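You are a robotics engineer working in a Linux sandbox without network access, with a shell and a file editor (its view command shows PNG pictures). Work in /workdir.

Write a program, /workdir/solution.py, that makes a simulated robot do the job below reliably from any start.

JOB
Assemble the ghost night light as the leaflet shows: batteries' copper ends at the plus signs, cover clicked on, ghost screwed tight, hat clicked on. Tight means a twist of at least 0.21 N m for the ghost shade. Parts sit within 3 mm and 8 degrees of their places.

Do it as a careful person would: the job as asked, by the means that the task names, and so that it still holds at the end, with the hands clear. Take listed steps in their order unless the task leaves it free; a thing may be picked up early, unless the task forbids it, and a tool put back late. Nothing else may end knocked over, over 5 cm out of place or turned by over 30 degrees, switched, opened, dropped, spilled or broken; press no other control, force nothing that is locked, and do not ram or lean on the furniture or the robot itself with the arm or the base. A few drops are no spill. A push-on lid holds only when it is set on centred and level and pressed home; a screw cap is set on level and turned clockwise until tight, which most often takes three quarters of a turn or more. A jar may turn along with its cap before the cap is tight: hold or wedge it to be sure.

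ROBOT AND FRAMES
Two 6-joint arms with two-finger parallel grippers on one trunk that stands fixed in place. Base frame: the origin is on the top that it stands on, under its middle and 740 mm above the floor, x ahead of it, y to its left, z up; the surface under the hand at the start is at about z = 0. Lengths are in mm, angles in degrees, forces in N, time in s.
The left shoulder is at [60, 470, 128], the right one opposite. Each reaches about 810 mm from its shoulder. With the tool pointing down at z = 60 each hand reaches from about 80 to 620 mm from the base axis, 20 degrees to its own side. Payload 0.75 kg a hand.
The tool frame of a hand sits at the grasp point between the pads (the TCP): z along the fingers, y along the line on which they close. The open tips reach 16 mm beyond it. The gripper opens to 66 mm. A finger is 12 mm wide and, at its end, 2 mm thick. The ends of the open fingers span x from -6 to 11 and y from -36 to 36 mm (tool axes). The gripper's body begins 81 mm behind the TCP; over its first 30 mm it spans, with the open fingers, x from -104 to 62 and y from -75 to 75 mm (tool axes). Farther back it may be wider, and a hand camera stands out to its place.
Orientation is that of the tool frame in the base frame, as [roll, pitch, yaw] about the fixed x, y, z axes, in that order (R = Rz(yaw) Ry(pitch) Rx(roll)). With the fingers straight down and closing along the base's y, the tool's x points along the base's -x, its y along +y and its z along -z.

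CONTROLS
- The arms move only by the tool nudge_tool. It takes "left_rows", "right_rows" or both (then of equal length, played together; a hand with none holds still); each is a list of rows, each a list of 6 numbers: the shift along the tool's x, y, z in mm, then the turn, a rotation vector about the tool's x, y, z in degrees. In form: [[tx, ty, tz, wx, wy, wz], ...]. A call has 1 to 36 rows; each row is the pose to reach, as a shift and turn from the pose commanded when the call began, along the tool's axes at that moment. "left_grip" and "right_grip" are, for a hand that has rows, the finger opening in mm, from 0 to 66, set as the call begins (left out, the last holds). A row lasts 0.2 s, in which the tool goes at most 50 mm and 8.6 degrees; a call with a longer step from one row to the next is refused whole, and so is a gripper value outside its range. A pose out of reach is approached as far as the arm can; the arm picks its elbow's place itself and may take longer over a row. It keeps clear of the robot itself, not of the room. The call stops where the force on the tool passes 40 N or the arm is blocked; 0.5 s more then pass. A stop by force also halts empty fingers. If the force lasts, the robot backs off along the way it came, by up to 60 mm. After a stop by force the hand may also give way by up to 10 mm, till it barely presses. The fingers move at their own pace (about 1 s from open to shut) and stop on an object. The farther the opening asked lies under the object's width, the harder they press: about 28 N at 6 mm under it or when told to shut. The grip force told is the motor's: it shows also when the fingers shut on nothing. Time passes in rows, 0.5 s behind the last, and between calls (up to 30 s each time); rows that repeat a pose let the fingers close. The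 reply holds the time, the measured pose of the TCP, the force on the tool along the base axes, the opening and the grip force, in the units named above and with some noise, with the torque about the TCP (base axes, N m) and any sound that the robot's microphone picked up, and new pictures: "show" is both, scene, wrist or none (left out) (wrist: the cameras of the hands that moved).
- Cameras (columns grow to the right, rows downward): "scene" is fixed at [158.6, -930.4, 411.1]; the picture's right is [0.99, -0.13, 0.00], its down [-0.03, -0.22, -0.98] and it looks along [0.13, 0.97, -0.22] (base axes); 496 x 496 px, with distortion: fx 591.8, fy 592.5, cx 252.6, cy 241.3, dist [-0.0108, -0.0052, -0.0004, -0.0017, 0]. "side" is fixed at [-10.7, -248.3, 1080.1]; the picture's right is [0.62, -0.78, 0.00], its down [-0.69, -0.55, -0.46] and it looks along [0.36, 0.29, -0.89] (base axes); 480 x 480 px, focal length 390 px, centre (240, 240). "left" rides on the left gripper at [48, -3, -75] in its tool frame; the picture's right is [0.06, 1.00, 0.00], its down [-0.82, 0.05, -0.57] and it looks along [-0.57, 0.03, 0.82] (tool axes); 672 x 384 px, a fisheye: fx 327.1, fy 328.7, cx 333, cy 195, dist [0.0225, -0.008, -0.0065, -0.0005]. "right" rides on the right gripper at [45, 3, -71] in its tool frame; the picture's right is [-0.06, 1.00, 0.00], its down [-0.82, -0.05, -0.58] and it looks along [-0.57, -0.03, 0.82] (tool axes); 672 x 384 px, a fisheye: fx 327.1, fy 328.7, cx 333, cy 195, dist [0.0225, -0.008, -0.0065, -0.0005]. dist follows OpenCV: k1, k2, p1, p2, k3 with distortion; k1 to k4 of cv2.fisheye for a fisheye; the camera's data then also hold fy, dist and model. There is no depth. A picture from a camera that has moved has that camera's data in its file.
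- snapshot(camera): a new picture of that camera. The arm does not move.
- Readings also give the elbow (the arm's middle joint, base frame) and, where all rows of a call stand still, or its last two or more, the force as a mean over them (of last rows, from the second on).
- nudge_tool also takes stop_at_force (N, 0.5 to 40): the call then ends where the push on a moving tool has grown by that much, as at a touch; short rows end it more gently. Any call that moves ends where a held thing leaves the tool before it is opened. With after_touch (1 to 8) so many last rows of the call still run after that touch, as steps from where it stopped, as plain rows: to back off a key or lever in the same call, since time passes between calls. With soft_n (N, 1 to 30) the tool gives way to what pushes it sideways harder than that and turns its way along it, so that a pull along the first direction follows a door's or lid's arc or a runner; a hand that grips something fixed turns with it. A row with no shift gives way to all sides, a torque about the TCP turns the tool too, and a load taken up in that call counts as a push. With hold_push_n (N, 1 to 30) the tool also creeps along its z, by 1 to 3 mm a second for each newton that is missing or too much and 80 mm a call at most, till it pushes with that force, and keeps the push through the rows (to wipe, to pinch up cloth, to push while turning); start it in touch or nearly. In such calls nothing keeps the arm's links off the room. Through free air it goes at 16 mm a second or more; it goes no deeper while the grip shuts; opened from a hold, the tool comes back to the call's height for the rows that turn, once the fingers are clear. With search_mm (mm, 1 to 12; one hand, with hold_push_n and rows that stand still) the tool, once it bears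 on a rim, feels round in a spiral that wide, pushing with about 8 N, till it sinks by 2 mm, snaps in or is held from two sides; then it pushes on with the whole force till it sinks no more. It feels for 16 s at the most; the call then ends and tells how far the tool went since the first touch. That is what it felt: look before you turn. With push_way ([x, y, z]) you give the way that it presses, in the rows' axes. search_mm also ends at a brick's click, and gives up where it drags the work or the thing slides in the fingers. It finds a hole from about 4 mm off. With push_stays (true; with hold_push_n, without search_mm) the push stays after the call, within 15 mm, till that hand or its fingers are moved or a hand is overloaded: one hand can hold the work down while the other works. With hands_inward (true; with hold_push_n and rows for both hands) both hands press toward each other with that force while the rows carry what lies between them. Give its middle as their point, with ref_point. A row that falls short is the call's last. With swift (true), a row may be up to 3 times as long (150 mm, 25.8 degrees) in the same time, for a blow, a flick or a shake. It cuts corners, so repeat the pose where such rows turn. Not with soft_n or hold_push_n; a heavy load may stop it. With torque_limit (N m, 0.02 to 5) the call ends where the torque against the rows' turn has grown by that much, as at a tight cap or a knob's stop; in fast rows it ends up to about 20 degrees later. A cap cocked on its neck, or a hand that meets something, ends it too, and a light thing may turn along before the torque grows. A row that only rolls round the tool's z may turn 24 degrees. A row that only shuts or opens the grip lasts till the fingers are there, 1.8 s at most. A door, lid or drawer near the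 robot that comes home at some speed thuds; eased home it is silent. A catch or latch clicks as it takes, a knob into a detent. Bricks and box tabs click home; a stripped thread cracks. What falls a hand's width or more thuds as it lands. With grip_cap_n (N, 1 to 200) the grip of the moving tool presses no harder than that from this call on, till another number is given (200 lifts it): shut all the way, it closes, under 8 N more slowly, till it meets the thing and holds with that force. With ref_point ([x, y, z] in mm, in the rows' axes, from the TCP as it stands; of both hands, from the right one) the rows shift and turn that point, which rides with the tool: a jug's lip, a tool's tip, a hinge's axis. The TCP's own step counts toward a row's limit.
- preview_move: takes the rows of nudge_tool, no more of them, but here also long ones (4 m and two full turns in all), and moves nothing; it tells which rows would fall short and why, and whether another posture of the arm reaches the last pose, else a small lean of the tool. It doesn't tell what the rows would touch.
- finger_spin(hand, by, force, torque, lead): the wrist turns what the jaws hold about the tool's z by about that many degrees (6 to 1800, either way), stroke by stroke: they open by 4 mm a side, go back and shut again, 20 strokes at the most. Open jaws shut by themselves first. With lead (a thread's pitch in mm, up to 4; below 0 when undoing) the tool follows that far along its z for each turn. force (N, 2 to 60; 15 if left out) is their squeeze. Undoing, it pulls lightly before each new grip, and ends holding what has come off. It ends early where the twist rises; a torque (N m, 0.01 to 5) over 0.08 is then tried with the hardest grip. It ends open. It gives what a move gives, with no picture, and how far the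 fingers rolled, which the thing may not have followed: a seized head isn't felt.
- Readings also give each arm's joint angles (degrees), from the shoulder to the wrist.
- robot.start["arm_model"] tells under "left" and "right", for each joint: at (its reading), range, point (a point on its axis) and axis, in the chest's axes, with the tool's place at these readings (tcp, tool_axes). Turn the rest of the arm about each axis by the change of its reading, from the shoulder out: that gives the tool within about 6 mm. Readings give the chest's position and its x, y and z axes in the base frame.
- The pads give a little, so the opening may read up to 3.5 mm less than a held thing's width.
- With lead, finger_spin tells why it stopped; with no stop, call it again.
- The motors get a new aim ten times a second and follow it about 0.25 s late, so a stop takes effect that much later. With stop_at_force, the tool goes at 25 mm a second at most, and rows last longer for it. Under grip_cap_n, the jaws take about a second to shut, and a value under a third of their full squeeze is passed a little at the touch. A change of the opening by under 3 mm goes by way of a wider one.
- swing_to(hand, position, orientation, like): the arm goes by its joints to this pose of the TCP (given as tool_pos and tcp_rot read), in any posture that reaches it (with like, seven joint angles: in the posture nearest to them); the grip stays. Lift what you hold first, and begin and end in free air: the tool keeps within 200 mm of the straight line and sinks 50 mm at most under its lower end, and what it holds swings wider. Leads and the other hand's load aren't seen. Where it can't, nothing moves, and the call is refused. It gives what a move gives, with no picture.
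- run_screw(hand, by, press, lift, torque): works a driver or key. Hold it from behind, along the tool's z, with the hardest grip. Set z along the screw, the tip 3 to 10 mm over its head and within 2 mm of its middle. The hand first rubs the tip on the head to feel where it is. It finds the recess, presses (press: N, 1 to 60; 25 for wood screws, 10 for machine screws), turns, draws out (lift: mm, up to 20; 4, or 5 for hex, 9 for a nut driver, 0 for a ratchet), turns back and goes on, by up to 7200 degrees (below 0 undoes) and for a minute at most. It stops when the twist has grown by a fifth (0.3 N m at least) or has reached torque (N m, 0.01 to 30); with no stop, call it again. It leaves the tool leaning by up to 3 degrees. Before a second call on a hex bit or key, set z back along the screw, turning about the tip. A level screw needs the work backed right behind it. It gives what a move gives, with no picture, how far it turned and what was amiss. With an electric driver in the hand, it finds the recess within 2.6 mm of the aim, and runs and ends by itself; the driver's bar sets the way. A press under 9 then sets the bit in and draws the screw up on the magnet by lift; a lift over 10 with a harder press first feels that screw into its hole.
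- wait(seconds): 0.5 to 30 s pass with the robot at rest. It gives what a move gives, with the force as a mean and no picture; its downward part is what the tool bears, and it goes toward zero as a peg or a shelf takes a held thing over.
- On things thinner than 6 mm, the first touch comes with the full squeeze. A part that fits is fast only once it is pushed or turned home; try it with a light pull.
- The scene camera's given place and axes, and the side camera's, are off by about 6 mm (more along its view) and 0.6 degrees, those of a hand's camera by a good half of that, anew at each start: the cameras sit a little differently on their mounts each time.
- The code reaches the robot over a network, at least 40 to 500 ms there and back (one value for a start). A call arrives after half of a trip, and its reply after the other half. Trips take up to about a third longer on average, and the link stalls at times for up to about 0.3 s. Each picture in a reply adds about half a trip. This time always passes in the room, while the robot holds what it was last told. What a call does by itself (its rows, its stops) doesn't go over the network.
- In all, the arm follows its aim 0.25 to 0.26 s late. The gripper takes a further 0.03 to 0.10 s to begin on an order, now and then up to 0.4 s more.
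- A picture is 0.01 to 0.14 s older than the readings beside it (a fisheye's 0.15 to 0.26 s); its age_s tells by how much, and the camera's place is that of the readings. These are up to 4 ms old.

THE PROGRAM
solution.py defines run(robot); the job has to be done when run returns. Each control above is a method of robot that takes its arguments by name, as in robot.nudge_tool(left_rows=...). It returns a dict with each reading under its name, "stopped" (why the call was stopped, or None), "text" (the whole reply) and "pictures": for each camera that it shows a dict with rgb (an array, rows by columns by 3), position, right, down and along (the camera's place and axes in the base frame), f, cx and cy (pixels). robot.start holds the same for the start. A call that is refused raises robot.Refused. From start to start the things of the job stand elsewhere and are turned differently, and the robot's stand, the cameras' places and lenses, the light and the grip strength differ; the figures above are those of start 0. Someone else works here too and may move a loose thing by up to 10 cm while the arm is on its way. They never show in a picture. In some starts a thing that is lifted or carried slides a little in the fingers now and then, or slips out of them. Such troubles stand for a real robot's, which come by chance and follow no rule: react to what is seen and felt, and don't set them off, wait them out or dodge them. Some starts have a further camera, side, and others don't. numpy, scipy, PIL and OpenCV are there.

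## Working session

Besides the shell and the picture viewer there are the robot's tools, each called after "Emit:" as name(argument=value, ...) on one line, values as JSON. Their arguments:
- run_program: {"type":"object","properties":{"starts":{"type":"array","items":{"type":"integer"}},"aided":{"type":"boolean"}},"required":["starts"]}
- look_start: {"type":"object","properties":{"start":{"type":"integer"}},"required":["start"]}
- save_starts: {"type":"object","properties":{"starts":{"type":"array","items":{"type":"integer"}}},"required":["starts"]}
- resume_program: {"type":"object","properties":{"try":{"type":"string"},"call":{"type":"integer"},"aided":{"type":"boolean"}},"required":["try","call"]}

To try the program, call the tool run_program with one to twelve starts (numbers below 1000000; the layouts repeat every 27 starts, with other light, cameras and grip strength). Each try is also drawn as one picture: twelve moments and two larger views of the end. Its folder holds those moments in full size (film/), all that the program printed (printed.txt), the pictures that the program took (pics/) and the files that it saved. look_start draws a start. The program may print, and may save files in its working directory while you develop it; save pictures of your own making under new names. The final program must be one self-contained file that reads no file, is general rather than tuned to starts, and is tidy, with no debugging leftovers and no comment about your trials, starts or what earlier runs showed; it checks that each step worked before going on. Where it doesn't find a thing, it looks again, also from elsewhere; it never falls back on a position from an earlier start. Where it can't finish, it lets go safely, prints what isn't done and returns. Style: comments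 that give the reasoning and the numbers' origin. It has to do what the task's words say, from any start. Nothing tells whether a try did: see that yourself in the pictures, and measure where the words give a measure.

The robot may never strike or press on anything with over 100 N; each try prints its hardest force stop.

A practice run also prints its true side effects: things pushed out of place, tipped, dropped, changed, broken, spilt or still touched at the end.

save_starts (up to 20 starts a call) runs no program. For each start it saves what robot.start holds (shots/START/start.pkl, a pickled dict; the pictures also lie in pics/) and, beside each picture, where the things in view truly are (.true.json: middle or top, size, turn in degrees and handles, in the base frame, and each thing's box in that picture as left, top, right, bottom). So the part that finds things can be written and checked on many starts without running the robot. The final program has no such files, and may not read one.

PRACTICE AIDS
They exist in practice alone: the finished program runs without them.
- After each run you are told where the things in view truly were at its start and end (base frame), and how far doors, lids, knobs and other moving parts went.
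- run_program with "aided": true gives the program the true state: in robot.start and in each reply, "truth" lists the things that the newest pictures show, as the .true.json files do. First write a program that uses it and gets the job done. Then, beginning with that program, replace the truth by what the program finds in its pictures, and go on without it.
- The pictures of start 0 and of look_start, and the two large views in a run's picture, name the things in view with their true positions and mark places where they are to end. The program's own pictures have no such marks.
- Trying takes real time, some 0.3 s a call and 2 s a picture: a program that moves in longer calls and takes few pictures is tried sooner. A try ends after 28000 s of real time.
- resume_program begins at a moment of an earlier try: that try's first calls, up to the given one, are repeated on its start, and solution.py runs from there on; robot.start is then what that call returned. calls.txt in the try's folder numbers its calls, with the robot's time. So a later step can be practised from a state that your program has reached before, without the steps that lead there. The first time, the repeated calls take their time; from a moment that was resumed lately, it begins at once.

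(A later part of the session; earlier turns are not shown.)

```bash
cd /workdir && wc -l src/*.py && cat src/40_kin.py src/50_hand.py
```

```text
   74 src/10_geometry.py
  106 src/20_shapes.py
   97 src/25_models.py
  188 src/30_picture.py
  121 src/40_kin.py
  156 src/50_hand.py
   93 src/60_parts.py
  169 src/65_bench.py
   56 src/68_grasp.py
  283 src/70_job.py
 1343 total
# ---------------------------------------------------------------- kinematics
# The links' lengths and the shoulder joint's zero are those of robot.start["arm_model"].

UPPER_ARM, FOREARM, HAND, SHOULDER_ZERO = 306.0, 300.0, 200.0, 11.23
SHOULDER = np.array([60.0, 470.0, 128.0])
JOINT_LOW = np.array([-175, -104, 2, -175, -105, -175])
JOINT_HIGH = np.array([175, 70, 178, 175, 126, 175])


def tool_pose(place, heading, lean=0.0):
    """Fingers down at a place, the camera looking toward `heading`; a lean above 0
    points the fingers that way too."""
    return shift(place) @ turn(Z * heading) @ turn(Y * (180 - lean))


def joints_for(pose):
    """The left arm's six angles for a pose of its tool, or None out of reach."""
    wrist = carry(pose, -HAND * Z) - SHOULDER
    reach = norm(wrist)
    if not 100 < reach < UPPER_ARM + FOREARM:
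        return None
    upper = np.arccos(wrist[2] / reach) - np.arccos((UPPER_ARM**2 + reach**2 - FOREARM**2) / (2 * UPPER_ARM * reach))
    elbow = np.arccos((reach**2 - UPPER_ARM**2 - FOREARM**2) / (2 * UPPER_ARM * FOREARM))
    rest = inv(turn(Z * bearing(wrist)) @ turn(Y * (upper + elbow) / DEG)) @ pose
    return np.array([-bearing(wrist), upper / DEG - SHOULDER_ZERO, elbow / DEG + SHOULDER_ZERO,
                     -bearing(rest[:, 2]), tilt_of(rest), -bearing(rest[2, :2] * (-1, 1))])


def reachable(pose):
    """Within the joints' ranges, and clear of the stretched elbow and the straight
    wrist, where the arm steers badly."""
    joints = joints_for(pose)
    return (joints is not None and (joints > JOINT_LOW + 7).all() and (joints < JOINT_HIGH - 7).all()
            and joints[2] > 34 and joints[4] > 15 and abs(joints[3]) < 80)


def within_reach(pose, stretch=585.0):
    """The pose, leaned about its TCP till the wrist is that near the shoulder. A row out of
    reach would shift the pose from which the next rows count."""
    axis = np.cross(unit((pose[:3, 3] - SHOULDER) * (1, 1, 0)), Z)
    for _ in range(120):
        if norm(carry(pose, -HAND * Z) - SHOULDER) <= stretch:
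            break
        pose = moved(pose, np.r_[0, 0, 0, 0.5 * axis])
    return pose


class Calibration:
    """Where the tool truly is for a reading. Each link of the chain may be a little off
    (joint zeros, the foot's place and tilt, lengths); every sight of the night light's
    base, which stays where it is, tells more about by how much."""

    # Index of the step's entry (0-2 shifts, 3-5 turns), nominal value, joint, its sign, spread.
    CHAIN = [(0, SHOULDER[0], 0, 0, 3.0), (1, SHOULDER[1], 0, 0, 3.0), (2, SHOULDER[2], 0, 0, 3.0),
             (3, 0, 0, 0, 0.4), (4, 0, 0, 0, 0.4), (5, 0, 0, -1, 0.7),
             (4, SHOULDER_ZERO, 1, 1, 0.6), (2, UPPER_ARM, 0, 0, 1.5),
             (4, -SHOULDER_ZERO, 2, 1, 0.6), (2, FOREARM, 0, 0, 1.5),
             (5, 0, 3, -1, 2.5), (4, 0, 4, 1, 2.5), (5, 0, 5, -1, 2.5), (2, HAND, 0, 0, 1.0),
             (0, 0, 0, 0, 0.6), (1, 0, 0, 0, 0.6), (3, 0, 0, 0, 0.2), (4, 0, 0, 0, 0.2)]
    SPREAD = np.array([link[4] for link in CHAIN] + [50, 50, 20])
    # What such a chain leaves unexplained, in mm and degrees.
    LEFT_OVER = np.diag(np.square([0.5, 0.5, 0.5, 0.15, 0.15, 0.15]))

    def __init__(self):
        self.errors = np.zeros(len(self.SPREAD))
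        self.sights = []
        self.first_base = None

    @property
    def base(self):
        x, y, yaw = self.errors[-3:]
        return self.first_base @ shift(x, y, 0) @ turn(Z * yaw)

    def _frames(self, joints):
        frames = [np.eye(4)]
        for (entry, value, joint, sign, _), error in zip(self.CHAIN, self.errors):
            frames.append(frames[-1] @ from_step(np.eye(6)[entry] * (value + sign * joints[joint] + error)))
        return frames[1:]

    def true(self, reading):
        joints = joints_for(reading)
        return reading if joints is None else self._frames(joints)[-1]

    def reading(self, true):
        guess = true
        for _ in range(3):
            guess = guess @ inv(self.true(guess)) @ true
        return guess

    def learn(self, reading, base_in_tool, weight):
        joints = joints_for(reading)
        if joints is None:
            return
        if self.first_base is None:
            self.first_base = level(self.true(reading) @ base_in_tool, 0)
        self.sights.append((joints, base_in_tool, inv(inv(weight + 1e-6 * np.eye(6)) + self.LEFT_OVER)))
        for _ in range(3 if len(self.sights) < 8 else 1):
            normal = np.diag(self.SPREAD ** -2.0)
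            pull = -normal @ self.errors
            to_base = inv(self.base)
            for joints, seen, weight in self.sights:
                frames = to_base @ np.array(self._frames(joints))
                miss = to_step(frames[-1] @ seen)
                rates = np.zeros((6, len(self.errors)))
                for i, (frame, (entry, *_)) in enumerate(zip(frames, self.CHAIN)):
                    axis = frame[:3, entry % 3]
                    rates[:, i] = np.r_[axis, 0, 0, 0] if entry < 3 else np.r_[np.cross(frame[:3, 3], axis) * DEG, axis]
                rates[(0, 1, 5), (-3, -2, -1)] = -1
                # Once there are enough sights, one that disagrees with the rest counts less.
                if len(self.sights) > 4:
                    weight = weight / np.sqrt(1 + miss @ weight @ miss / 20)
                normal += rates.T @ weight @ rates
                pull -= rates.T @ weight @ miss
            self.errors += np.linalg.solve(normal, pull)


def level(pose, height):
    """The upright pose at that height with the same place and yaw."""
    return shift(pose[:2, 3], height) @ turn(Z * bearing(pose[:, 0]))


# ------------------------------------------------------------------ the hand

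TIP = 16.0
WIDE_OPEN = 66.0


def read_pose(reply, side):
    pose = shift(reply[side + "_tool_pos"])
    pose[:3, :3] = Rotation.from_euler("xyz", reply[side + "_tcp_rot"], degrees=True).as_matrix()
    return pose


def camera_pose(data):
    pose = shift(data["position"])
    pose[:3, :3] = Rotation.from_matrix(np.c_[data["right"], data["down"], data["along"]]).as_matrix()
    return pose


def between(start, end, pace):
    """Poses from start to end, `pace` mm and 7.5 degrees apart at most (a row may turn 8.6).
    The tool rolls the long way round where the last joint's stop is in the short one."""
    relative = inv(start) @ end
    spin = np.arctan2(relative[1, 0] - relative[0, 1], relative[0, 0] + relative[1, 1]) / DEG
    ends = joints_for(start), joints_for(end)
    if all(joints is not None for joints in ends):
        roll = (ends[1] - ends[0]) @ (1, 0, 0, -0.5, 0, -1)
        spin = roll + wrapped(spin - roll)
    swing = to_step(relative @ turn(Z * -spin))
    count = int(max(norm(swing[:3]) / pace, np.hypot(norm(swing[3:]), spin) / 7.5)) + 1
    return [start @ from_step(swing * part) @ turn(Z * spin * part) for part in np.arange(1, count + 1) / count]


class Stopped(Exception):
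    """The robot broke off a move: it met something, or lost what it held."""


class Hand:
    """The left hand with its camera. Its methods take true poses. Rows count from the
    pose last commanded, which no reply tells, so it is kept here as `aim`."""

    def __init__(self, robot):
        self.robot = robot
        self.calibration = Calibration()
        self.sounds = ""
        self.take(robot.start)
        self.aim = self.reading
        self.given_mount = inv(self.reading) @ camera_pose(robot.start["pictures"]["left"])
        self.mount = self.given_mount
        self.mount_errors = []

    def take(self, reply):
        self.reply = reply
        self.reading = read_pose(reply, "left")
        self.opening = reply["left_grip_width"]
        self.push = reply["left_ft_force"][2]
        self.sounds += " " + reply.get("heard", "")
        return reply

    @property
    def pose(self):
        return self.calibration.true(self.reading)

    @property
    def eye(self):
        return carry(self.pose, self.mount[:3, 3])

    @property
    def lag(self):
        """How far the tool stays above its aim."""
        return self.reading[2, 3] - self.aim[2, 3]

    def look(self, at_fingers=False):
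        """A picture with its true pose. The camera sits some mm off its given place on the
        hand; the fingers' edges, while nothing is near them, tell where."""
        data = self.robot.snapshot(camera="left")["pictures"]["left"]
        self.reading = camera_pose(data) @ inv(self.given_mount)
        picture = Picture(data)
        if at_fingers:
            edges, expected = FingerEdges(self.opening), inv(self.given_mount)
            fit = picture.fit(edges, expected, (4, 4, 4, 0.2, 0.2, 0.2), picture.slide(edges, expected, 40)[1],
                              (20, 14, 10, 6, 4, 2, 2))
            if fit.match > 0.6:
                self.mount_errors.append(gap(inv(fit.pose), self.given_mount))
                self.mount = moved(self.given_mount, np.median(self.mount_errors, 0))
        picture.reading, picture.pose = self.reading, self.pose @ self.mount
        for shape in finger_shapes(self.opening):
            picture.hide(shape, inv(self.mount))
        return picture

    def send(self, aims, grip=None, **options):
        """Command these poses, a row each."""
        if grip is not None:
            options["left_grip"] = float(np.clip(grip, 0, WIDE_OPEN))
        for start in range(0, len(aims), 36):
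            part = aims[start:start + 36]
            rows = [to_step(inv(self.aim) @ aim).tolist() for aim in part]
            if self.take(self.robot.nudge_tool(left_rows=rows, **options))["stopped"]:
                self.aim = self.reading
                raise Stopped(self.reply["stopped"])
            self.aim = part[-1]
            options.pop("left_grip", None)

    def travel(self, *poses, pace=35.0, **options):
        """Pass through poses. Two rows at rest at the end let the arm catch up."""
        aims = [self.aim]
        for pose in poses:
            aims += between(aims[-1], within_reach(self.calibration.reading(within_reach(pose)), 594), pace)
        self.send(aims[1:] + aims[-1:] * 2, **options)

    def nudge(self, step, pace=8.0, **options):
        """Move the aim by a step along the base's axes, so that the joints' lag carries over."""
        aims = between(self.aim, within_reach(moved(self.aim, np.asarray(step, float)), 594), pace)
        self.send(aims + aims[-1:], **options)

    def approach(self, goal, **options):
        self.nudge(gap(goal, self.pose), **options)

    def miss(self, goal, point):
        return gap(goal @ shift(point), self.pose @ shift(point))

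    def steering(self, goal, point):
        """The step that brings a point of the tool plumb over where goal has it. The big joints stick
        and then jump by 1 to 2 mm, so the last bit is made by swinging the hand about its wrist."""
        miss = self.miss(goal, point) * (1, 1, 0, 1, 1, 1)
        if norm(miss[:2]) > 3 or norm(miss[3:5]) > 1.5:
            return gap(goal, self.pose) * (1, 1, 0, 1, 1, 1)
        arm = self.aim[:3, 2] * HAND
        swing = np.cross(arm, miss[:3]) / (HAND * (HAND + point[2]))
        return np.r_[np.cross(swing, arm), swing / DEG + Z * miss[5]]

    def align(self, goal, within, point=Z * 10):
        for _ in range(4):
            miss = self.miss(goal, point)
            if norm(miss[:2]) < within and abs(miss[5]) < 2:
                return
            self.nudge(self.steering(goal, point))

    def roll(self, angle, pace, lead=0.0, **options):
        """Turn about the tool's z, clockwise as seen from above, going in by `lead` mm a turn."""
        angles = np.linspace(0, angle, int(np.ceil(abs(angle) / pace)) + 1)[1:]
        self.send([self.aim @ shift(0, 0, lead * part / 360) @ turn(Z * part) for part in angles], **options)

    def grip(self, opening, **options):
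        """Set the fingers; they take up to 1.4 s."""
        self.send([self.aim] * 5, grip=opening, **options)
        return self.opening


def park_right_arm(robot):
    """The job takes one hand; the other goes to its own side if it stands over the work."""
    start = read_pose(robot.start, "right")
    if start[1, 3] > -300:
        poses = between(start, tool_pose((320, -420, 240), 0), 45)
        robot.nudge_tool(right_rows=[to_step(inv(start) @ pose).tolist() for pose in poses[:36]])
```

```bash
cd /workdir && cat src/60_parts.py src/65_bench.py src/68_grasp.py
```

```text
# ----------------------------------------------------------------- the parts

class Kind:
    """A kind of thing. `seed` is the colour by which it is first spotted, with that patch's
    area in mm2; `yaws` are the turns to try, within the shape's symmetry; `rest` is the height of
    its origin on the table; `spread` how far a true pose may be from a good guess."""

    def __init__(self, name, shape, seed, yaws, rest, spread, grip_height=0.0, width=0.0, openings=()):
        self.name, self.shape, self.seed, self.rest, self.spread = name, shape, seed, rest, spread
        self.lies = [raised(turn(Z * yaw), rest) for yaw in yaws]
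        self.grip_height, self.width, self.openings = grip_height, width, openings
        self.top = shape.points[:, 2].max()


# The grip heights put the fingertips 5 mm under a battery's axis, 2 mm over the cover's plate
# and the hat's brim, and on the ghost's straight wall. Widths are as the gripper reads them.
BASE = Kind("base", base_shape(), ("purple", 7000), range(0, 180, 10), 0, (15, 15, 15, 4, 4, 8))
BATTERY = Kind("battery", BATTERY_SHAPE, ("green", 450), range(0, 360, 15), BATTERY_RADIUS, (8, 8, 1.5, 0.01, 3, 10),
               11, 13.2, (32, 23))
COVER = Kind("cover", COVER_SHAPE, ("green", 260), range(0, 90, 9), 0, (8, 8, 3, 2, 2, 10), 26, 39.6, (58,))
GHOST = Kind("ghost", GHOST_SHAPE, None, (0, 13, 27), 0, (8, 8, 1.5, 0.4, 0.4, 10), 64, 51.7, (66,))
HAT = Kind("hat", HAT_SHAPE, None, (0,), 0, (8, 8, 2, 1, 1, 0.01), 20.5, 26.6, (46,))


def on_bench(place):
    """In front of the robot and within the left arm's stretch."""
    return place[0] > 20 and 120 < norm(place[:2] - SHOULDER[:2]) < 760


def spot(picture, shape, guess, reach, spread, **options):
    """The shape's true pose if it shows within `reach` pixels of a guess, else None. Things in
    plain sight match by 0.7 or more, an empty place by 0.5 at most."""
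    expected = inv(picture.pose) @ guess
    fit = picture.fit(shape, expected, spread, picture.slide(shape, expected, reach)[1], **options)
    return picture.pose @ fit.pose if fit.match > 0.58 and fit.seen > 0.35 else None


def search(picture, kind, lies=None):
    """Every such thing that the picture seems to show, as (quality, pose), the surest first."""
    shape, to_camera, eye = kind.shape, inv(picture.pose), picture.pose[:3, 3]

    def laid(lie, point, pixel):
        point = carry(lie, point)
        return shift(picture.ground(pixel, point[2]) - point) @ lie

    def slid(pose, reach):
        score, found = picture.slide(shape, to_camera @ pose, reach)
        return score, laid(pose, shape.middle, picture.pixels(carry(found, shape.middle)))

    if kind.seed:
        colour, area = kind.seed
        point = next(layer.points.mean(0) for layer in shape.layers if layer.colour == colour)
        pixels = [pixel for pixel, size in picture.blobs(colour)
                  if 0.1 < size * (norm(picture.ground(pixel, point[2]) - eye) / picture.focal[0]) ** 2 / area < 3]
    else:
        point = shape.middle
        pixels = np.mgrid[16:picture.width:40, 12:picture.height:40].reshape(2, -1).T
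        pixels = pixels[picture.in_sight(pixels)]
    rough = []
    for pixel in pixels:
        guesses = [laid(lie, point, pixel) for lie in lies or kind.lies]
        if on_bench(guesses[0][:3, 3]) and norm(guesses[0][:3, 3] - eye) < 620:
            rough.append(max((slid(guess, 22) for guess in guesses), key=first))
    found = []
    for _, pose in sorted(rough, key=first, reverse=True)[:6]:
        fit = picture.fit(shape, to_camera @ slid(pose, 6)[1], kind.spread, reaches=(5, 4, 3, 2, 2))
        # Chance edges reach a quality of about 0.3, the things themselves 0.5 to 0.95.
        quality = fit.match * picture.slide(shape, fit.pose, 0)[0]
        if quality > 0.38 and fit.seen > 0.5 and picture.colour_match(shape, fit.pose) > 0.05:
            found.append((quality, picture.pose @ fit.pose))
    return sorted(found, key=first, reverse=True)


def along_sight(pose, eye, height):
    """The pose, moved along the line of sight till its z is `height`."""
    ray = pose[:3, 3] - eye
    return shift(ray * (height - pose[2, 3]) / ray[2]) @ pose


def triangulated_battery(sightings):
    """A battery's pose from pairs of a pose seen and the camera's place. One picture
    tells only the directions to its ends well, as its glossy sides blur its size."""
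    ends = []
    for end in (-25 * X, 25 * X):
        rays = unit(np.array([carry(pose, end) - eye for pose, eye in sightings]))
        across = np.eye(3) - rays[:, :, None] * rays[:, None]
        ends.append(np.linalg.solve(across.sum(0), sum(part @ eye for part, (_, eye) in zip(across, sightings))))
    axis = unit(ends[1] - ends[0])
    slope = np.arcsin(axis[2]) / DEG
    # The slope is good to 1.5 degrees: within twice that, it lies level.
    return shift(np.mean(ends, 0)) @ turn(Z * bearing(axis)) @ turn(Y * -slope * (abs(slope) > 3))


# ----------------------------------------------------------------- the bench

class Trouble(Exception):
    """A step didn't work out, and may be tried again."""


# The tallest thing is the ghost on the base (131 mm); with the TCP at this height the fingertips clear it well.
CROSSING_HEIGHT = 190.0
# Place, heading and lean. Between them these views show all that the left arm reaches
# in front of the robot at least twice, and stay short of the leaflets at the back.
LOOKOUTS = [((400, 360, 250), -90, -22), ((390, 150, 230), -90, -12), ((210, 130, 240), -90, -15),
            ((220, 330, 250), -90, -25), ((300, 230, 250), 0, -20), ((320, 230, 230), -180, -10)]
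MORE_LOOKOUTS = [((340, 90, 210), -40, -5), ((260, 60, 210), -110, -5), ((240, 200, 210), -170, -5),
                 ((260, 380, 210), -170, -10), ((300, 360, 220), 70, -10), ((370, 330, 210), 15, -5),
                 ((370, 190, 210), -10, -5)]
# Close views of the base from all sides, as offsets from it: they bring out the wrist's errors.
BASE_VIEWS = [((10, 10, 150), -160, -10), ((0, 0, 155), -90, -20), ((0, 0, 170), 0, -20), ((-25, -25, 150), 40, 0)]


def apart(pose, other):
    return norm(pose[:3, 3] - other[:3, 3])


class Bench:
    """What is known of the things on the table, and the looking that it takes."""

    def __init__(self, hand):
        self.hand = hand
        self.shape = BASE.shape
        self.play = np.eye(4)
        self.loose = []
        self.fitted = []
        self.plus_ends = None

    @property
    def base(self):
        """The base as last seen: it has about 1 mm of play in its frame."""
        return self.hand.calibration.base @ self.play

    def cross_to(self, goal, **options):
        """Up, across and down."""
        ends = [raised(pose, CROSSING_HEIGHT - pose[2, 3]) for pose in (self.hand.pose, goal) if pose[2, 3] < CROSSING_HEIGHT]
        self.hand.travel(*ends, goal, **options)

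    def carry_to(self, goal, load):
        """Take a part, whose points in the tool's axes are `load`, slowly and no higher than
        what stands along the way calls for: should it slip, it doesn't fall far."""
        hand, obstacles = self.hand, self.obstacles()
        poses = [hand.pose] + [within_reach(pose) for pose in between(hand.pose, raised(goal, hand.pose[2, 3] - goal[2, 3]), 18)]
        heights = []
        for pose in poses:
            points = carry(pose, np.vstack([load, finger_points(hand.opening), BODY]))
            under = np.max([top * (depth_inside(outline, points[:, :2]) > -15) for outline, top in obstacles], 0)
            # The arm sags by up to 15 mm under its aim.
            heights.append(pose[2, 3] + (under - points[:, 2]).max() + 28)
        # Rise a step early and sink a step late, with no dips on the way.
        heights = np.r_[0, heights, goal[2, 3]]
        heights = np.minimum(np.maximum.accumulate(heights)[2:], np.maximum.accumulate(heights[::-1])[:1:-1])
        hand.travel(*(raised(pose, height - pose[2, 3]) for pose, height in zip(poses, heights)), goal, pace=22)

    def view(self, place, heading, lean, **options):
        try:
            self.cross_to(tool_pose(place, heading, lean))
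        except Stopped:
            pass
        return self.hand.look(**options)

    def sight_base(self, picture):
        """Find the base in a picture and learn the arm's errors from it. True if it shows."""
        hand, calibration = self.hand, self.hand.calibration
        for kind, seat in self.fitted:
            if kind in (GHOST, HAT):
                picture.hide(kind.shape, inv(picture.pose) @ self.base @ seat)
        if len(calibration.sights) < 6:
            guesses = [pose for _, pose in search(picture, BASE)[:1]]
        else:
            guesses = [calibration.base]
        for guess in guesses:
            if calibration.sights:
                if apart(guess, calibration.base) > 70:
                    continue
                guess = guess @ turn(Z * 180 * (guess[:, 0] @ calibration.base[:, 0] < 0))
            start = picture.slide(self.shape, inv(picture.pose) @ guess, 16)[1]
            fit = picture.fit(self.shape, start, (10, 10, 10, 3, 3, 3))
            if fit.match > 0.7 and fit.seen > 0.3:
                calibration.learn(picture.reading, hand.mount @ fit.pose, fit.weight)
                picture.pose = calibration.true(picture.reading) @ hand.mount
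                body = picture.fit(Shape(*self.shape.layers[1:]), inv(picture.pose) @ calibration.base,
                                   (2, 2, 0.3, 0.05, 0.05, 1), fit.pose, (3, 2, 2))
                self.play = level(inv(calibration.base) @ picture.pose @ body.pose, 0)
                return True
        return False

    def survey(self):
        """Find the base, calibrate the arm on it, read its signs and note where the parts lie."""
        hand, calibration = self.hand, self.hand.calibration
        pictures = []
        for count, lookout in enumerate(LOOKOUTS + MORE_LOOKOUTS):
            if count < len(LOOKOUTS) or len(calibration.sights) < 3:
                pictures.append(self.view(*lookout, at_fingers=True))
                self.sight_base(pictures[-1])
        if len(calibration.sights) < 2:
            raise Trouble("the night light's base isn't to be seen")
        for offset, heading, lean in BASE_VIEWS:
            hand.travel(tool_pose(self.base[:3, 3] + offset, heading, lean))
            pictures.append(hand.look())
            self.sight_base(pictures[-1])
        for picture in pictures:
            picture.pose = calibration.true(picture.reading) @ hand.mount
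        self.plus_ends = [self.plus_end(x, pictures[-len(BASE_VIEWS):]) for x in (-BED_X, BED_X)]
        self.shape = base_shape(self.plus_ends)
        for kind, count in ((BATTERY, 2), (COVER, 1), (GHOST, 1), (HAT, 1)):
            self.loose += [(kind, pose) for pose in self.agreed(kind, pictures, count)]

    def plus_end(self, x, pictures):
        """The sign of y at a bed's plus sign, which is orange where the other end is not."""
        votes = 0.0
        for picture in pictures:
            pixels = picture.pixels_of(carry(self.base, [[(x + arm, end * SIGN_Y, BASE_TOP + 0.6) for arm in (-2.5, 0, 2.5)]
                                                         for end in (-1, 1)]))
            if picture.in_sight(pixels).all():
                votes += (picture.value_at(picture.log, pixels) @ CONTRASTS["orange"]).mean(1) @ (-1, 1)
        if abs(votes) < 0.15:
            raise Trouble("the plus signs can't be read")
        return np.sign(votes)

    def agreed(self, kind, pictures, count=1):
        """Loose things that two pictures put at the same place. The drawings on the leaflet
        look like the parts, but don't lie on the table, so two views disagree about them."""
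        once, twice = [], []
        taken = [self.base @ seat for other, seat in self.fitted if other is kind]
        for picture in pictures:
            found = [pose for _, pose in search(picture, kind)]
            for pose in found:
                if any(apart(pose, other) < 10 for other in once) and all(apart(pose, other) > 11 for other in twice + taken):
                    twice.append(pose)
            if len(twice) >= count:
                break
            once += found
        return twice[:count]

    def locate(self, kind, near=None):
        """Look for a part anew: first round where it went missing, then everywhere."""
        views = MORE_LOOKOUTS + LOOKOUTS
        if near is not None:
            def how_far(view):
                place, heading, lean = view
                return norm(carry(shift(place) @ turn(Z * heading), X * (110 + 4 * lean))[:2] - near[:2, 3])
            views = sorted(views, key=how_far)
        for pose in self.agreed(kind, (self.view(*view) for view in views)):
            self.loose = [(other, place) for other, place in self.loose if other is not kind or apart(place, pose) > 12]
            return pose
        raise Trouble(f"no loose {kind.name} is to be seen")

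    def claim(self, kind, near=None):
        """The pose of the next part to fetch; `near` is where the last try lost it."""
        for i, (other, _) in enumerate(self.loose):
            if other is kind and near is None:
                return self.loose.pop(i)[1]
        return self.locate(kind, near)

    def obstacles(self):
        """Each piece of what stands about, as its outline on the table and its height."""
        things = [(self.shape, self.base)] + [(kind.shape, pose) for kind, pose in self.loose]
        things += [(kind.shape, self.base @ seat) for kind, seat in self.fitted]
        pieces = [carry(pose, layer.points) for shape, pose in things for layer in shape.layers]
        return [(cv2.convexHull(np.float32(piece[:, :2]))[:, 0], piece[:, 2].max()) for piece in pieces]


# -------------------------------------------------------------------- grasps

# The camera mast stands on the robot's origin.
MAST = ring(55, 0, 12)[:, :2], 1000
# Points on the underside of the gripper's body and of its camera, in the tool's axes.
BODY = np.array([(x, y, -81) for x in (-104, -75, -45, -20, 20, 62) for y in (-75, -50, -25, 0, 25, 50, 75)
                 if abs(x) + abs(y) < 131] + [(x, y, -62) for x in (35, 52, 70) for y in (-22, 0, 22)], float)


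def finger_points(opening):
    edges = np.linspace(BLADE[[0, 1, 2, 2]], BLADE[[5, 4, 3, 8]], 8).reshape(-1, 3)
    return np.vstack([(np.vstack([edges, KNUCKLE]) + Y * opening / 2) * (1, side, 1) for side in (-1, 1)])


def grasp_at(kind, pose, heading):
    """The tool's pose for gripping a part; a battery is gripped across, whatever the heading."""
    if kind is BATTERY:
        heading += wrapped(bearing(pose[:, 0]) - heading, 180)
    # A single picture tells height to about 2 mm: less than that over the table means on it.
    height = pose[2, 3] if pose[2, 3] > kind.rest + 2 else kind.rest
    return within_reach(tool_pose((*pose[:2, 3], height + kind.grip_height), heading))


def grasp_cost(kind, grasp, opening, obstacles):
    if not reachable(grasp):
        return np.inf
    cost = 0.0
    # The fingers are placed to about 2 mm; the body, farther from what is aimed by, less well.
    for points, margin in ((carry(grasp, finger_points(opening)), 7), (carry(grasp, BODY), 22)):
        room = min(np.maximum(-depth_inside(outline, points[:, :2]), points[:, 2] - top).min()
                   for outline, top in obstacles + [MAST])
        cost += 40 * max(1 - room / margin, 0) ** 2
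        # The leaflets stand just behind the parts and lean back by 1 in 2: stick out little that way.
        cost += 0.5 * max((points @ (1, 0, -0.5)).max() - 430, 0)
    # Slanting jaws would tip an upright part; a battery only rolls between them.
    slant = abs(np.arcsin(grasp[2, 1])) / DEG
    return cost + slant * (0.3 if kind is BATTERY else 6) + 0.03 * abs(joints_for(grasp)[5]) - 0.2 * opening


def choose_grasp(kind, pose, obstacles):
    """The heading and the opening that leave most room round the hand."""
    outward = bearing(pose[:3, 3] - SHOULDER)
    headings = bearing(pose[:, 0]) + np.array([0, 180]) if kind is BATTERY else outward + np.arange(-160, 161, 10)
    cost, heading, opening = min((grasp_cost(kind, grasp_at(kind, pose, heading), opening, obstacles), heading, opening)
                                 for heading in headings for opening in kind.openings)
    if cost == np.inf:
        raise Trouble(f"the {kind.name} lies out of reach")
    return heading, opening


def centred(kind, held):
    """A part's pose in the hand once the jaws have squared it and pushed it to their middle."""
    axis = held[:3, 0 if kind is BATTERY else 2]
    return moved(held, np.r_[0, -held[1, 3], 0, np.cross(axis, unit(axis * (1, 0, 1))) / DEG])
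```

```bash
cd /workdir && cat src/70_job.py && cat dev/y2.py dev/trace.py
```

```text
# ------------------------------------------------------------------- the job

# The last joint turns 175 degrees either way.
STROKE_END = 165.0
# The job asks for 0.21 N m. The cover is twisted out of its snap from about 0.35.
TIGHT = 0.265


class Job:
    """The steps of the leaflet. `kind` is the part being worked on, `held` its pose in the hand."""

    def __init__(self, robot):
        self.hand = Hand(robot)
        self.bench = Bench(self.hand)
        self.kind = self.held = self.taken_from = self.last_seen = None

    # Picking up and carrying

    def watch(self, reach, spread=None):
        """See the part again where it should lie: someone may have moved it."""
        pose = spot(self.hand.look(), self.kind.shape, self.last_seen, reach, spread or self.kind.spread)
        if pose is None:
            raise Trouble(f"the {self.kind.name} isn't where it was")
        self.last_seen = pose
        return pose

    def measure_battery(self, heading):
        """A battery may lie on the wooden rest, or with one end on it: look from both its sides."""
        sightings = []
        above = tool_pose(self.last_seen[:3, 3] + Z * 135, heading, -8)
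        for side in (-1, 1):
            move = self.hand.travel if sightings else self.bench.cross_to
            move(above @ shift(0, 25 * side, 0) @ turn(X * 14 * side))
            sightings.append((self.watch(30), self.hand.eye))
        self.last_seen = triangulated_battery(sightings)
        return self.last_seen[2, 3]

    def watch_battery(self, reach, height):
        """Its size in the picture tells a battery's height only from close by; then it is about
        as good as the height that was measured, and their mean is good to 0.7 mm."""
        pose, eye = self.watch(reach, (8, 8, 4, 0.01, 0.05, 10)), self.hand.eye
        if norm(pose[:3, 3] - eye) < 120:
            height = (height + pose[2, 3]) / 2
        self.last_seen = along_sight(pose, eye, height if height > BATTERY_RADIUS + 1.8 else BATTERY_RADIUS)
        return self.last_seen

    def fetch(self):
        hand, kind = self.hand, self.kind
        self.last_seen = self.bench.claim(kind, self.last_seen)
        heading, opening = choose_grasp(kind, self.last_seen, self.bench.obstacles())
        move, watch = self.bench.cross_to, self.watch
        if kind is BATTERY:
            move, watch = hand.travel, partial(self.watch_battery, height=self.measure_battery(heading))
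        # From this far back the fingertips are 10 mm over the part's top.
        clear = kind.top - kind.grip_height + TIP + 10
        move(grasp_at(kind, self.last_seen, heading) @ shift(0, 0, -clear - 35), grip=opening)
        # The joints' lag stays the same only while they keep moving one way, so each move goes down.
        # They creep on by the last 1.5 mm.
        for back, reach in ((clear, 30), (8, 20), (1.5, 12)):
            goal = within_reach(grasp_at(kind, watch(reach), heading) @ shift(0, 0, -back))
            hand.approach(goal)
            hand.align(goal @ shift(0, 0, goal[2, 3] - hand.pose[2, 3]), 0.8 if back < 5 else 2.0)
        pose = watch(8)
        self.taken_from = hand.pose
        held = centred(kind, inv(hand.pose) @ pose)
        if abs(hand.grip(0) - kind.width) > 3.5:
            hand.grip(opening)
            raise Trouble(f"the fingers missed the {kind.name}")
        self.held = held

    def holding(self):
        if self.held is not None and self.hand.opening < self.kind.width - 8:
            self.last_seen, self.held = self.hand.pose, None
        return self.held is not None

    def carry_to(self, goal):
        self.bench.carry_to(goal, carry(self.held, self.kind.shape.points))

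    def put_back(self):
        self.carry_to(raised(self.taken_from, 20))
        self.hand.approach(raised(self.taken_from, 2), pace=4)
        self.let_go(self.kind.openings[-1])

    def let_go(self, opening, rise=70):
        self.last_seen, self.held = self.hand.pose, None
        self.hand.grip(opening)
        self.hand.nudge((0, 0, rise, 0, 0, 0), pace=10)

    # Putting in place. A seat is a part's pose in the base's axes.

    def inspect(self):
        """See how the part sits in the fingers, where it may slide or swing, and the base past it."""
        hand, kind = self.hand, self.kind
        picture = hand.look()
        unmoved = (1.5, 0.3, 3, 0.01, 0.05, 1) if kind is BATTERY else (1.5, 0.3, 1, 0.5, 4, 3)
        for reach, spread in ((8, unmoved), (40, (6, 0.5, 6, 1, 12, 10))):
            pose = spot(picture, kind.shape, hand.pose @ self.held, reach, spread, within=self.held)
            if pose is not None:
                held = inv(hand.pose) @ pose
                if kind is BATTERY and abs(held[2, 3] - self.held[2, 3] - 0.7) < 2.2:
                    held = along_sight(held, hand.mount[:3, 3], self.held[2, 3])
                self.held = held
                picture.hide(kind.shape, inv(hand.mount) @ self.held)
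                self.bench.sight_base(picture)
                return
        self.put_back()
        raise Trouble(f"the {kind.name} doesn't sit right in the fingers")

    def tool_for(self, seat):
        return self.bench.base @ seat @ inv(self.held)

    def easiest(self, seats):
        """Of seats that come to the same, the one that suits the wrist best."""
        seats = [seat for seat in seats if reachable(self.tool_for(seat))]
        if not seats:
            self.put_back()
            raise Trouble(f"the {self.kind.name} can't be brought to its place as it is held")
        return min(seats, key=lambda seat: norm(joints_for(self.tool_for(seat))[[3, 5]] * (3, 1)))

    def hover(self, seat, heights):
        """Bring the part down over its seat, looking again at each height."""
        self.carry_to(raised(self.tool_for(seat), heights[0]))
        for height in heights[1:]:
            self.inspect()
            self.hand.approach(raised(self.tool_for(seat), height))

    def height_over(self, seat):
        return (self.hand.pose @ self.held)[2, 3] - seat[2, 3]

    def lower(self, seat, till=-12.0):
        """Go down in small steps till the part snaps in, is `till` mm over its seat or bears some 15 N,
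        twice what the snaps take. The joints give 1 mm for 1.5 N, and 4 mm more go into their friction."""
        hand = self.hand
        hand.sounds = ""
        free_lag = hand.lag
        while "snap" not in hand.sounds and self.height_over(seat) > till and hand.lag - free_lag < 12 and hand.push < 26:
            # Once the part bears on something, steering would only build up a push to the side.
            free = self.height_over(seat) > 5 and hand.lag - free_lag < 6
            hand.nudge(hand.steering(self.tool_for(seat), self.held[:3, 3]) * 0.8 * free + (0, 0, -2, 0, 0, 0))
        # Taking the push off keeps the hand from plunging when the fingers open.
        hand.nudge((0, 0, max(hand.lag - free_lag - 3, 0), 0, 0, 0))
        return "snap" in hand.sounds

    def check(self, seat):
        """See that the part is in its seat, and count it as fitted."""
        hand, bench, kind = self.hand, self.bench, self.kind
        for view in [None] + BASE_VIEWS:
            picture = bench.view((*bench.base[:2, 3], CROSSING_HEIGHT + 30), *view[1:]) if view else hand.look()
            pose = spot(picture, kind.shape, bench.base @ seat, 10, (3, 3, 0.1, 0.1, 0.1, kind.spread[5]))
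            if pose is not None and apart(pose, bench.base @ seat) < 3:
                bench.fitted.append((kind, seat))
                return
        raise Trouble(f"the {kind.name} doesn't sit in its place")

    # The steps

    def insert_battery(self):
        bed = len(self.bench.fitted)
        seat = shift((-BED_X, BED_X)[bed], 0, BATTERY_SEAT) @ turn(Z * 90 * self.bench.plus_ends[bed])
        # A battery's roll is of no account: take the one that leaves the jaws level.
        across = Y * np.sign(self.held[1, 1])
        self.held = moved(self.held, np.r_[0, 0, 0, np.cross(self.held[:3, 1], across) / DEG])
        # The bed's slanting contacts take it from 5 mm toward plus to 3 mm toward minus.
        aim = self.easiest([seat @ shift(X)])
        self.hover(aim, (55, 32, 20))
        if not self.lower(aim):
            self.put_back()
            raise Trouble("the battery didn't snap in")
        self.let_go(22)
        self.check(seat)

    def close_cover(self):
        """The cover looks square, but the plug under it is oblong: each try is a quarter turn on."""
        seat = self.easiest([raised(turn(Z * yaw), COVER_SEAT) for yaw in (0, 180)])
        self.hover(seat, (50, 28, 15))
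        if not self.lower(seat):
            if self.height_over(seat) > 3:
                self.held = self.held @ turn(Z * 90)
            raise Trouble("the cover didn't snap on")
        self.let_go(55, 90)
        self.check(seat)
        self.bench.shape = CLOSED_SHAPE
        self.bench.sight_base(self.hand.look())

    def set_ghost(self):
        seat = self.easiest([raised(turn(Z * yaw), GHOST_LOOSE) for yaw in range(0, 360, 15)])
        self.hover(seat, (55, 32, 19))
        self.lower(seat, till=1.0)
        if self.height_over(seat) > 3.5:
            raise Trouble("the ghost didn't go over the neck")
        self.let_go(WIDE_OPEN)
        self.screw(seat)

    @property
    def wrist(self):
        """The last joint's angle: it falls as the hand turns clockwise."""
        return joints_for(self.hand.reading)[5]

    def twist(self, angle, pace, torque):
        """Turn the ghost on, following its thread. True if the twist rose by `torque`."""
        hand = self.hand
        aim, wrist = hand.aim, joints_for(hand.aim)[5]
        try:
            hand.roll(min(angle, wrist + STROKE_END), pace, THREAD_PITCH, torque_limit=torque)
        except Stopped:
            pass
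        stopped = "torque" in (hand.reply["stopped"] or "")
        # A stop drops the aim, and the torque counts from a call's start: so take up the aim again,
        # a little short of where the wrist is, which leaves it slack.
        angle = wrist - self.wrist - 0.5
        hand.send([aim @ shift(0, 0, THREAD_PITCH * angle / 360) @ turn(Z * angle)] * 2)
        return stopped

    def screw(self, seat):
        """Take the ghost again, upright and on the thread's axis, and turn it stroke by stroke."""
        hand, base = self.hand, self.bench.base
        self.last_seen = base @ seat
        heading = bearing(base[:3, 3] - SHOULDER) + STROKE_END - 3

        def grasp():
            return tool_pose(self.last_seen[:3, 3] + Z * GHOST.grip_height, heading)

        hand.travel(raised(grasp(), 85), raised(grasp(), 58))
        for back in (25, 2):
            self.watch(15)
            hand.approach(raised(grasp(), back))
        # The twist only rises over the thread's last 30 degrees; the height is seen to 1 mm.
        free_run = (min(self.watch(8)[2, 3], GHOST_LOOSE) - GHOST_SEAT - 0.8) / THREAD_PITCH * 360
        stops, turned = 0, 0.0
        for _ in range(6):
            hand.align(grasp(), 0.4)
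            if abs(hand.grip(0) - GHOST.width) > 4:
                raise Trouble("the fingers missed the ghost")
            hand.sounds = ""
            # A push of a few newtons starts the thread, and keeps the base down and the cover in.
            hand.nudge((0, 0, -6, 0, 0, 0))
            while stops < 2 and self.wrist > 12 - STROKE_END:
                before = self.wrist
                if turned < free_run - 15:
                    if self.twist(min(free_run - turned, 216), 6, 0.15):
                        free_run = 0
                else:
                    # Slow, as the stop comes 0.15 s late. A tight thread stops it twice running.
                    stops = stops + 1 if self.twist(45, 1.25, TIGHT) else 0
                turned += before - self.wrist
            if stops >= 2:
                self.let_go(WIDE_OPEN, 90)
                return self.check(raised(level(seat, 0) @ turn(Z * -turned), GHOST_SEAT))
            hand.nudge((0, 0, 6, 0, 0, 0))
            hand.grip(WIDE_OPEN)
            hand.roll(joints_for(hand.aim)[5] - STROKE_END, 20)
        raise Trouble("the ghost doesn't come tight")

    def put_hat(self):
        seat = self.easiest([raised(turn(Z * yaw), GHOST_SEAT + HAT_ON_GHOST) for yaw in range(0, 360, 15)])
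        self.hover(seat, (50, 30, 18))
        if not self.lower(seat):
            raise Trouble("the hat didn't snap on")
        self.let_go(46, 80)
        self.check(seat)

    def install(self, kind, step):
        self.kind, self.last_seen = kind, None
        for _ in range(8):
            try:
                if not self.holding():
                    self.fetch()
                return step()
            except (Trouble, Stopped) as trouble:
                why = trouble
                if "no loose" in str(why):
                    break
        raise Trouble(why)

    def assemble(self):
        self.bench.survey()
        self.install(BATTERY, self.insert_battery)
        self.install(BATTERY, self.insert_battery)
        self.install(COVER, self.close_cover)
        self.install(GHOST, self.set_ghost)
        self.install(HAT, self.put_hat)


def run(robot):
    robot=Spy(robot)
    try: park_right_arm(robot);_JOB.append(Job(robot));_JOB[0].assemble()
    except Trouble as e: print('GAVE UP',e)
    finally: dump()

# ---- dev tracing
import pickle as _pk
np.set_printoptions(precision=1,suppress=True,linewidth=200)
_LOG=open('log.txt','w');_PICS=[]
def log(*a): print(*[('['+' '.join('%.1f'%v for v in x)+']' if isinstance(x,np.ndarray) and x.ndim==1 else '%.2f'%x if isinstance(x,float) else x) for x in a],file=_LOG,flush=True)
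_JOB=[];_STATES={};_SEEN={};_K={k.name:k for k in (BATTERY,COVER,GHOST,HAT)}
def getstate(J):
    h,b=J.hand,J.bench;c=h.calibration
    return dict(job={**{k:v for k,v in vars(J).items() if k not in('hand','bench')},'kind':J.kind and J.kind.name},hand={k:getattr(h,k) for k in('aim','given_mount','mount','sounds')},
      cal=dict(errors=c.errors.copy(),sights=list(c.sights),first_base=c.first_base),bench=dict(play=b.play,plus_ends=b.plus_ends),closed=b.shape is CLOSED_SHAPE,loose=[(k.name,p) for k,p in b.loose],fitted=[(k.name,p) for k,p in b.fitted])
def restore(robot,S):
    if 'left' not in robot.start.get('pictures',{}) or 'left_tool_pos' not in robot.start:
        robot.start={**robot.wait(seconds=.5),'pictures':robot.snapshot(camera='left')['pictures']}
    J=Job(robot);h,b=J.hand,J.bench;vars(J).update(S['job']);J.kind=_K.get(J.kind);vars(h).update(S['hand']);vars(h.calibration).update(S['cal']);vars(b).update(S['bench'])
    b.shape=CLOSED_SHAPE if S['closed'] else base_shape(b.plus_ends);b.loose=[(_K[k],p) for k,p in S['loose']];b.fitted=[(_K[k],p) for k,p in S['fitted']];_JOB.append(J);return J
class Spy:
    def __init__(s,robot): s.r=robot;s.start=robot.start;s.Refused=robot.Refused;s.n=0;s.last=robot.start;[_SEEN.setdefault(t['name'],[]).append(t['centre']) for t in robot.start.get('truth',[])]
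    def __getattr__(s,name):
        def f(**k):
            if _JOB: _STATES[s.n]=getstate(_JOB[0])
            r=getattr(s.r,name)(**k);s.n+=1;s.last=r
            if name=='snapshot':
                for t in r.get('truth',[]):
                    if all(norm(np.subtract(t['centre'],c))>25 for c in _SEEN.setdefault(t['name'],[])):
                        if len(_SEEN[t['name']])>=1+('batt' in t['name']) and norm(np.subtract(t['centre'],_SEEN.get(NAMES['base'],[[0,0,0]])[0])[:2])>20 and t['name']!='leaflet' and not(_JOB and _JOB[0].held is not None and NAMES[_JOB[0].kind.name]==t['name']): log('MOVED #%d'%s.n,t['name'],t['centre'],t['yaw'],t['tilt'])
                        _SEEN[t['name']].append(t['centre'])
            if name=='snapshot': return r
            o={a:b for a,b in k.items() if not a.endswith('rows')}
            extra={a:b for a,b in r.items() if a not in s.start and a not in('left_mean force','right_mean force','stops so far') and 'joints allow' not in a and 'stopped' not in a and 'hardest' not in a}
            if 'left_tool_pos' in r:
                log('  #%d t%.0f'%(s.n,r['time']),name[:5],np.array(k['left_rows'][-1]) if 'left_rows' in k else '',o or '','@',np.array(r['left_tool_pos']),'F',np.round(r['left_ft_force']).astype(int).tolist(),'Mz',r['left_moment'][2],'g',r['left_grip_width'],r['stopped'] or '',extra or '')
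            return r
        return f
_look=Hand.look
def _l(s,*a,**k):
    p=_look(s,*a,**k);p.index=len(_PICS);_PICS.append(dict(call=s.robot.n,reading=p.reading,pose=p.pose,mount=s.mount,opening=s.opening,fits=[]));return p
Hand.look=_l
_fit=Picture.fit
def _name(shape): return next((n for n,v in globals().items() if v is shape),'FINGERS' if isinstance(shape,FingerEdges) else 'base')
def _f(s,shape,expected,spread,*a,**k):
    F=_fit(s,shape,expected,spread,*a,**k);s.lastfit=F
    if hasattr(s,'index'):_PICS[s.index]['fits'].append((_name(shape),expected,F.pose,F.match,F.seen))
    return F
Picture.fit=_f
_spot=spot
def spot(p,shape,guess,*a,**k):
    r=_spot(p,shape,guess,*a,**k);F=p.lastfit;log('spot',p.index,_name(shape)[:-6],gap(p.pose@F.pose,guess),'z',float((p.pose@F.pose)[2,3]),'m',float(F.match),'s',float(F.seen),'FAIL' if r is None else '');return r
NAMES={'base':'night light base','battery':'green battery','cover':'bulb cover','ghost':'ghost shade','hat':'witch hat'}
def tr(robot,*names): return [(t['centre'],t['yaw'],t['tilt']) for t in robot.last.get('truth',[]) if t['name'] in [NAMES[n] for n in names]]
def wrap(cls,name,after):
    old=getattr(cls,name)
    def f(s,*a,**k):
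        try: r=old(s,*a,**k)
        except (Trouble,Stopped) as e:
            if not hasattr(e,'told'): e.told=1;log('TROUBLE in',name,e)
            raise
        after(s,r,*a);return r
    setattr(cls,name,f)
wrap(Bench,'sight_base',lambda s,r,p:log('base',p.index,r,to_step(s.play),*([float(p.lastfit.match),float(p.lastfit.seen)] if hasattr(p,'lastfit') else [])))
wrap(Bench,'survey',lambda s,r:log('SURVEY',to_step(s.base),s.plus_ends,[(k.name,p[:3,3].round().tolist()) for k,p in s.loose]))
wrap(Bench,'locate',lambda s,r,*a:log('LOCATE',a[0].name,to_step(r)))
wrap(Job,'fetch',lambda s,r:log('FETCHED',s.kind.name,to_step(turn(Y*180)@s.held),tr(s.hand.robot,s.kind.name)))
wrap(Job,'inspect',lambda s,r:log('held',to_step(turn(Y*180)@s.held),carry(s.hand.pose@s.held,s.kind.shape.middle),[t for t in tr(s.hand.robot,s.kind.name) if t[0][2]>25]))
wrap(Job,'lower',lambda s,r,seat,*a:log('LOWER',s.kind.name,r,gap(s.hand.pose@s.held,s.bench.base@seat),tr(s.hand.robot,s.kind.name,'base')))
wrap(Job,'check',lambda s,r,*a:log('CHECKED',s.kind.name,tr(s.hand.robot,s.kind.name)))
for _n in ('insert_battery','close_cover','set_ghost','put_hat'): wrap(Job,_n,lambda s,r,*a:None)
def dump(): _pk.dump(_PICS,open('pics.pkl','wb'));_pk.dump(_STATES,open('states.pkl','wb'))
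wrap(Job,'twist',lambda s,r,*a:log('twist',r,a,s.hand.sounds.split(),tr(s.hand.robot,'ghost','cover')))
_tri=triangulated_battery
def triangulated_battery(S):
    r=_tri(S);log('TRI',float(r[2,3]),float(np.arcsin(r[2,0])/DEG));return r
```

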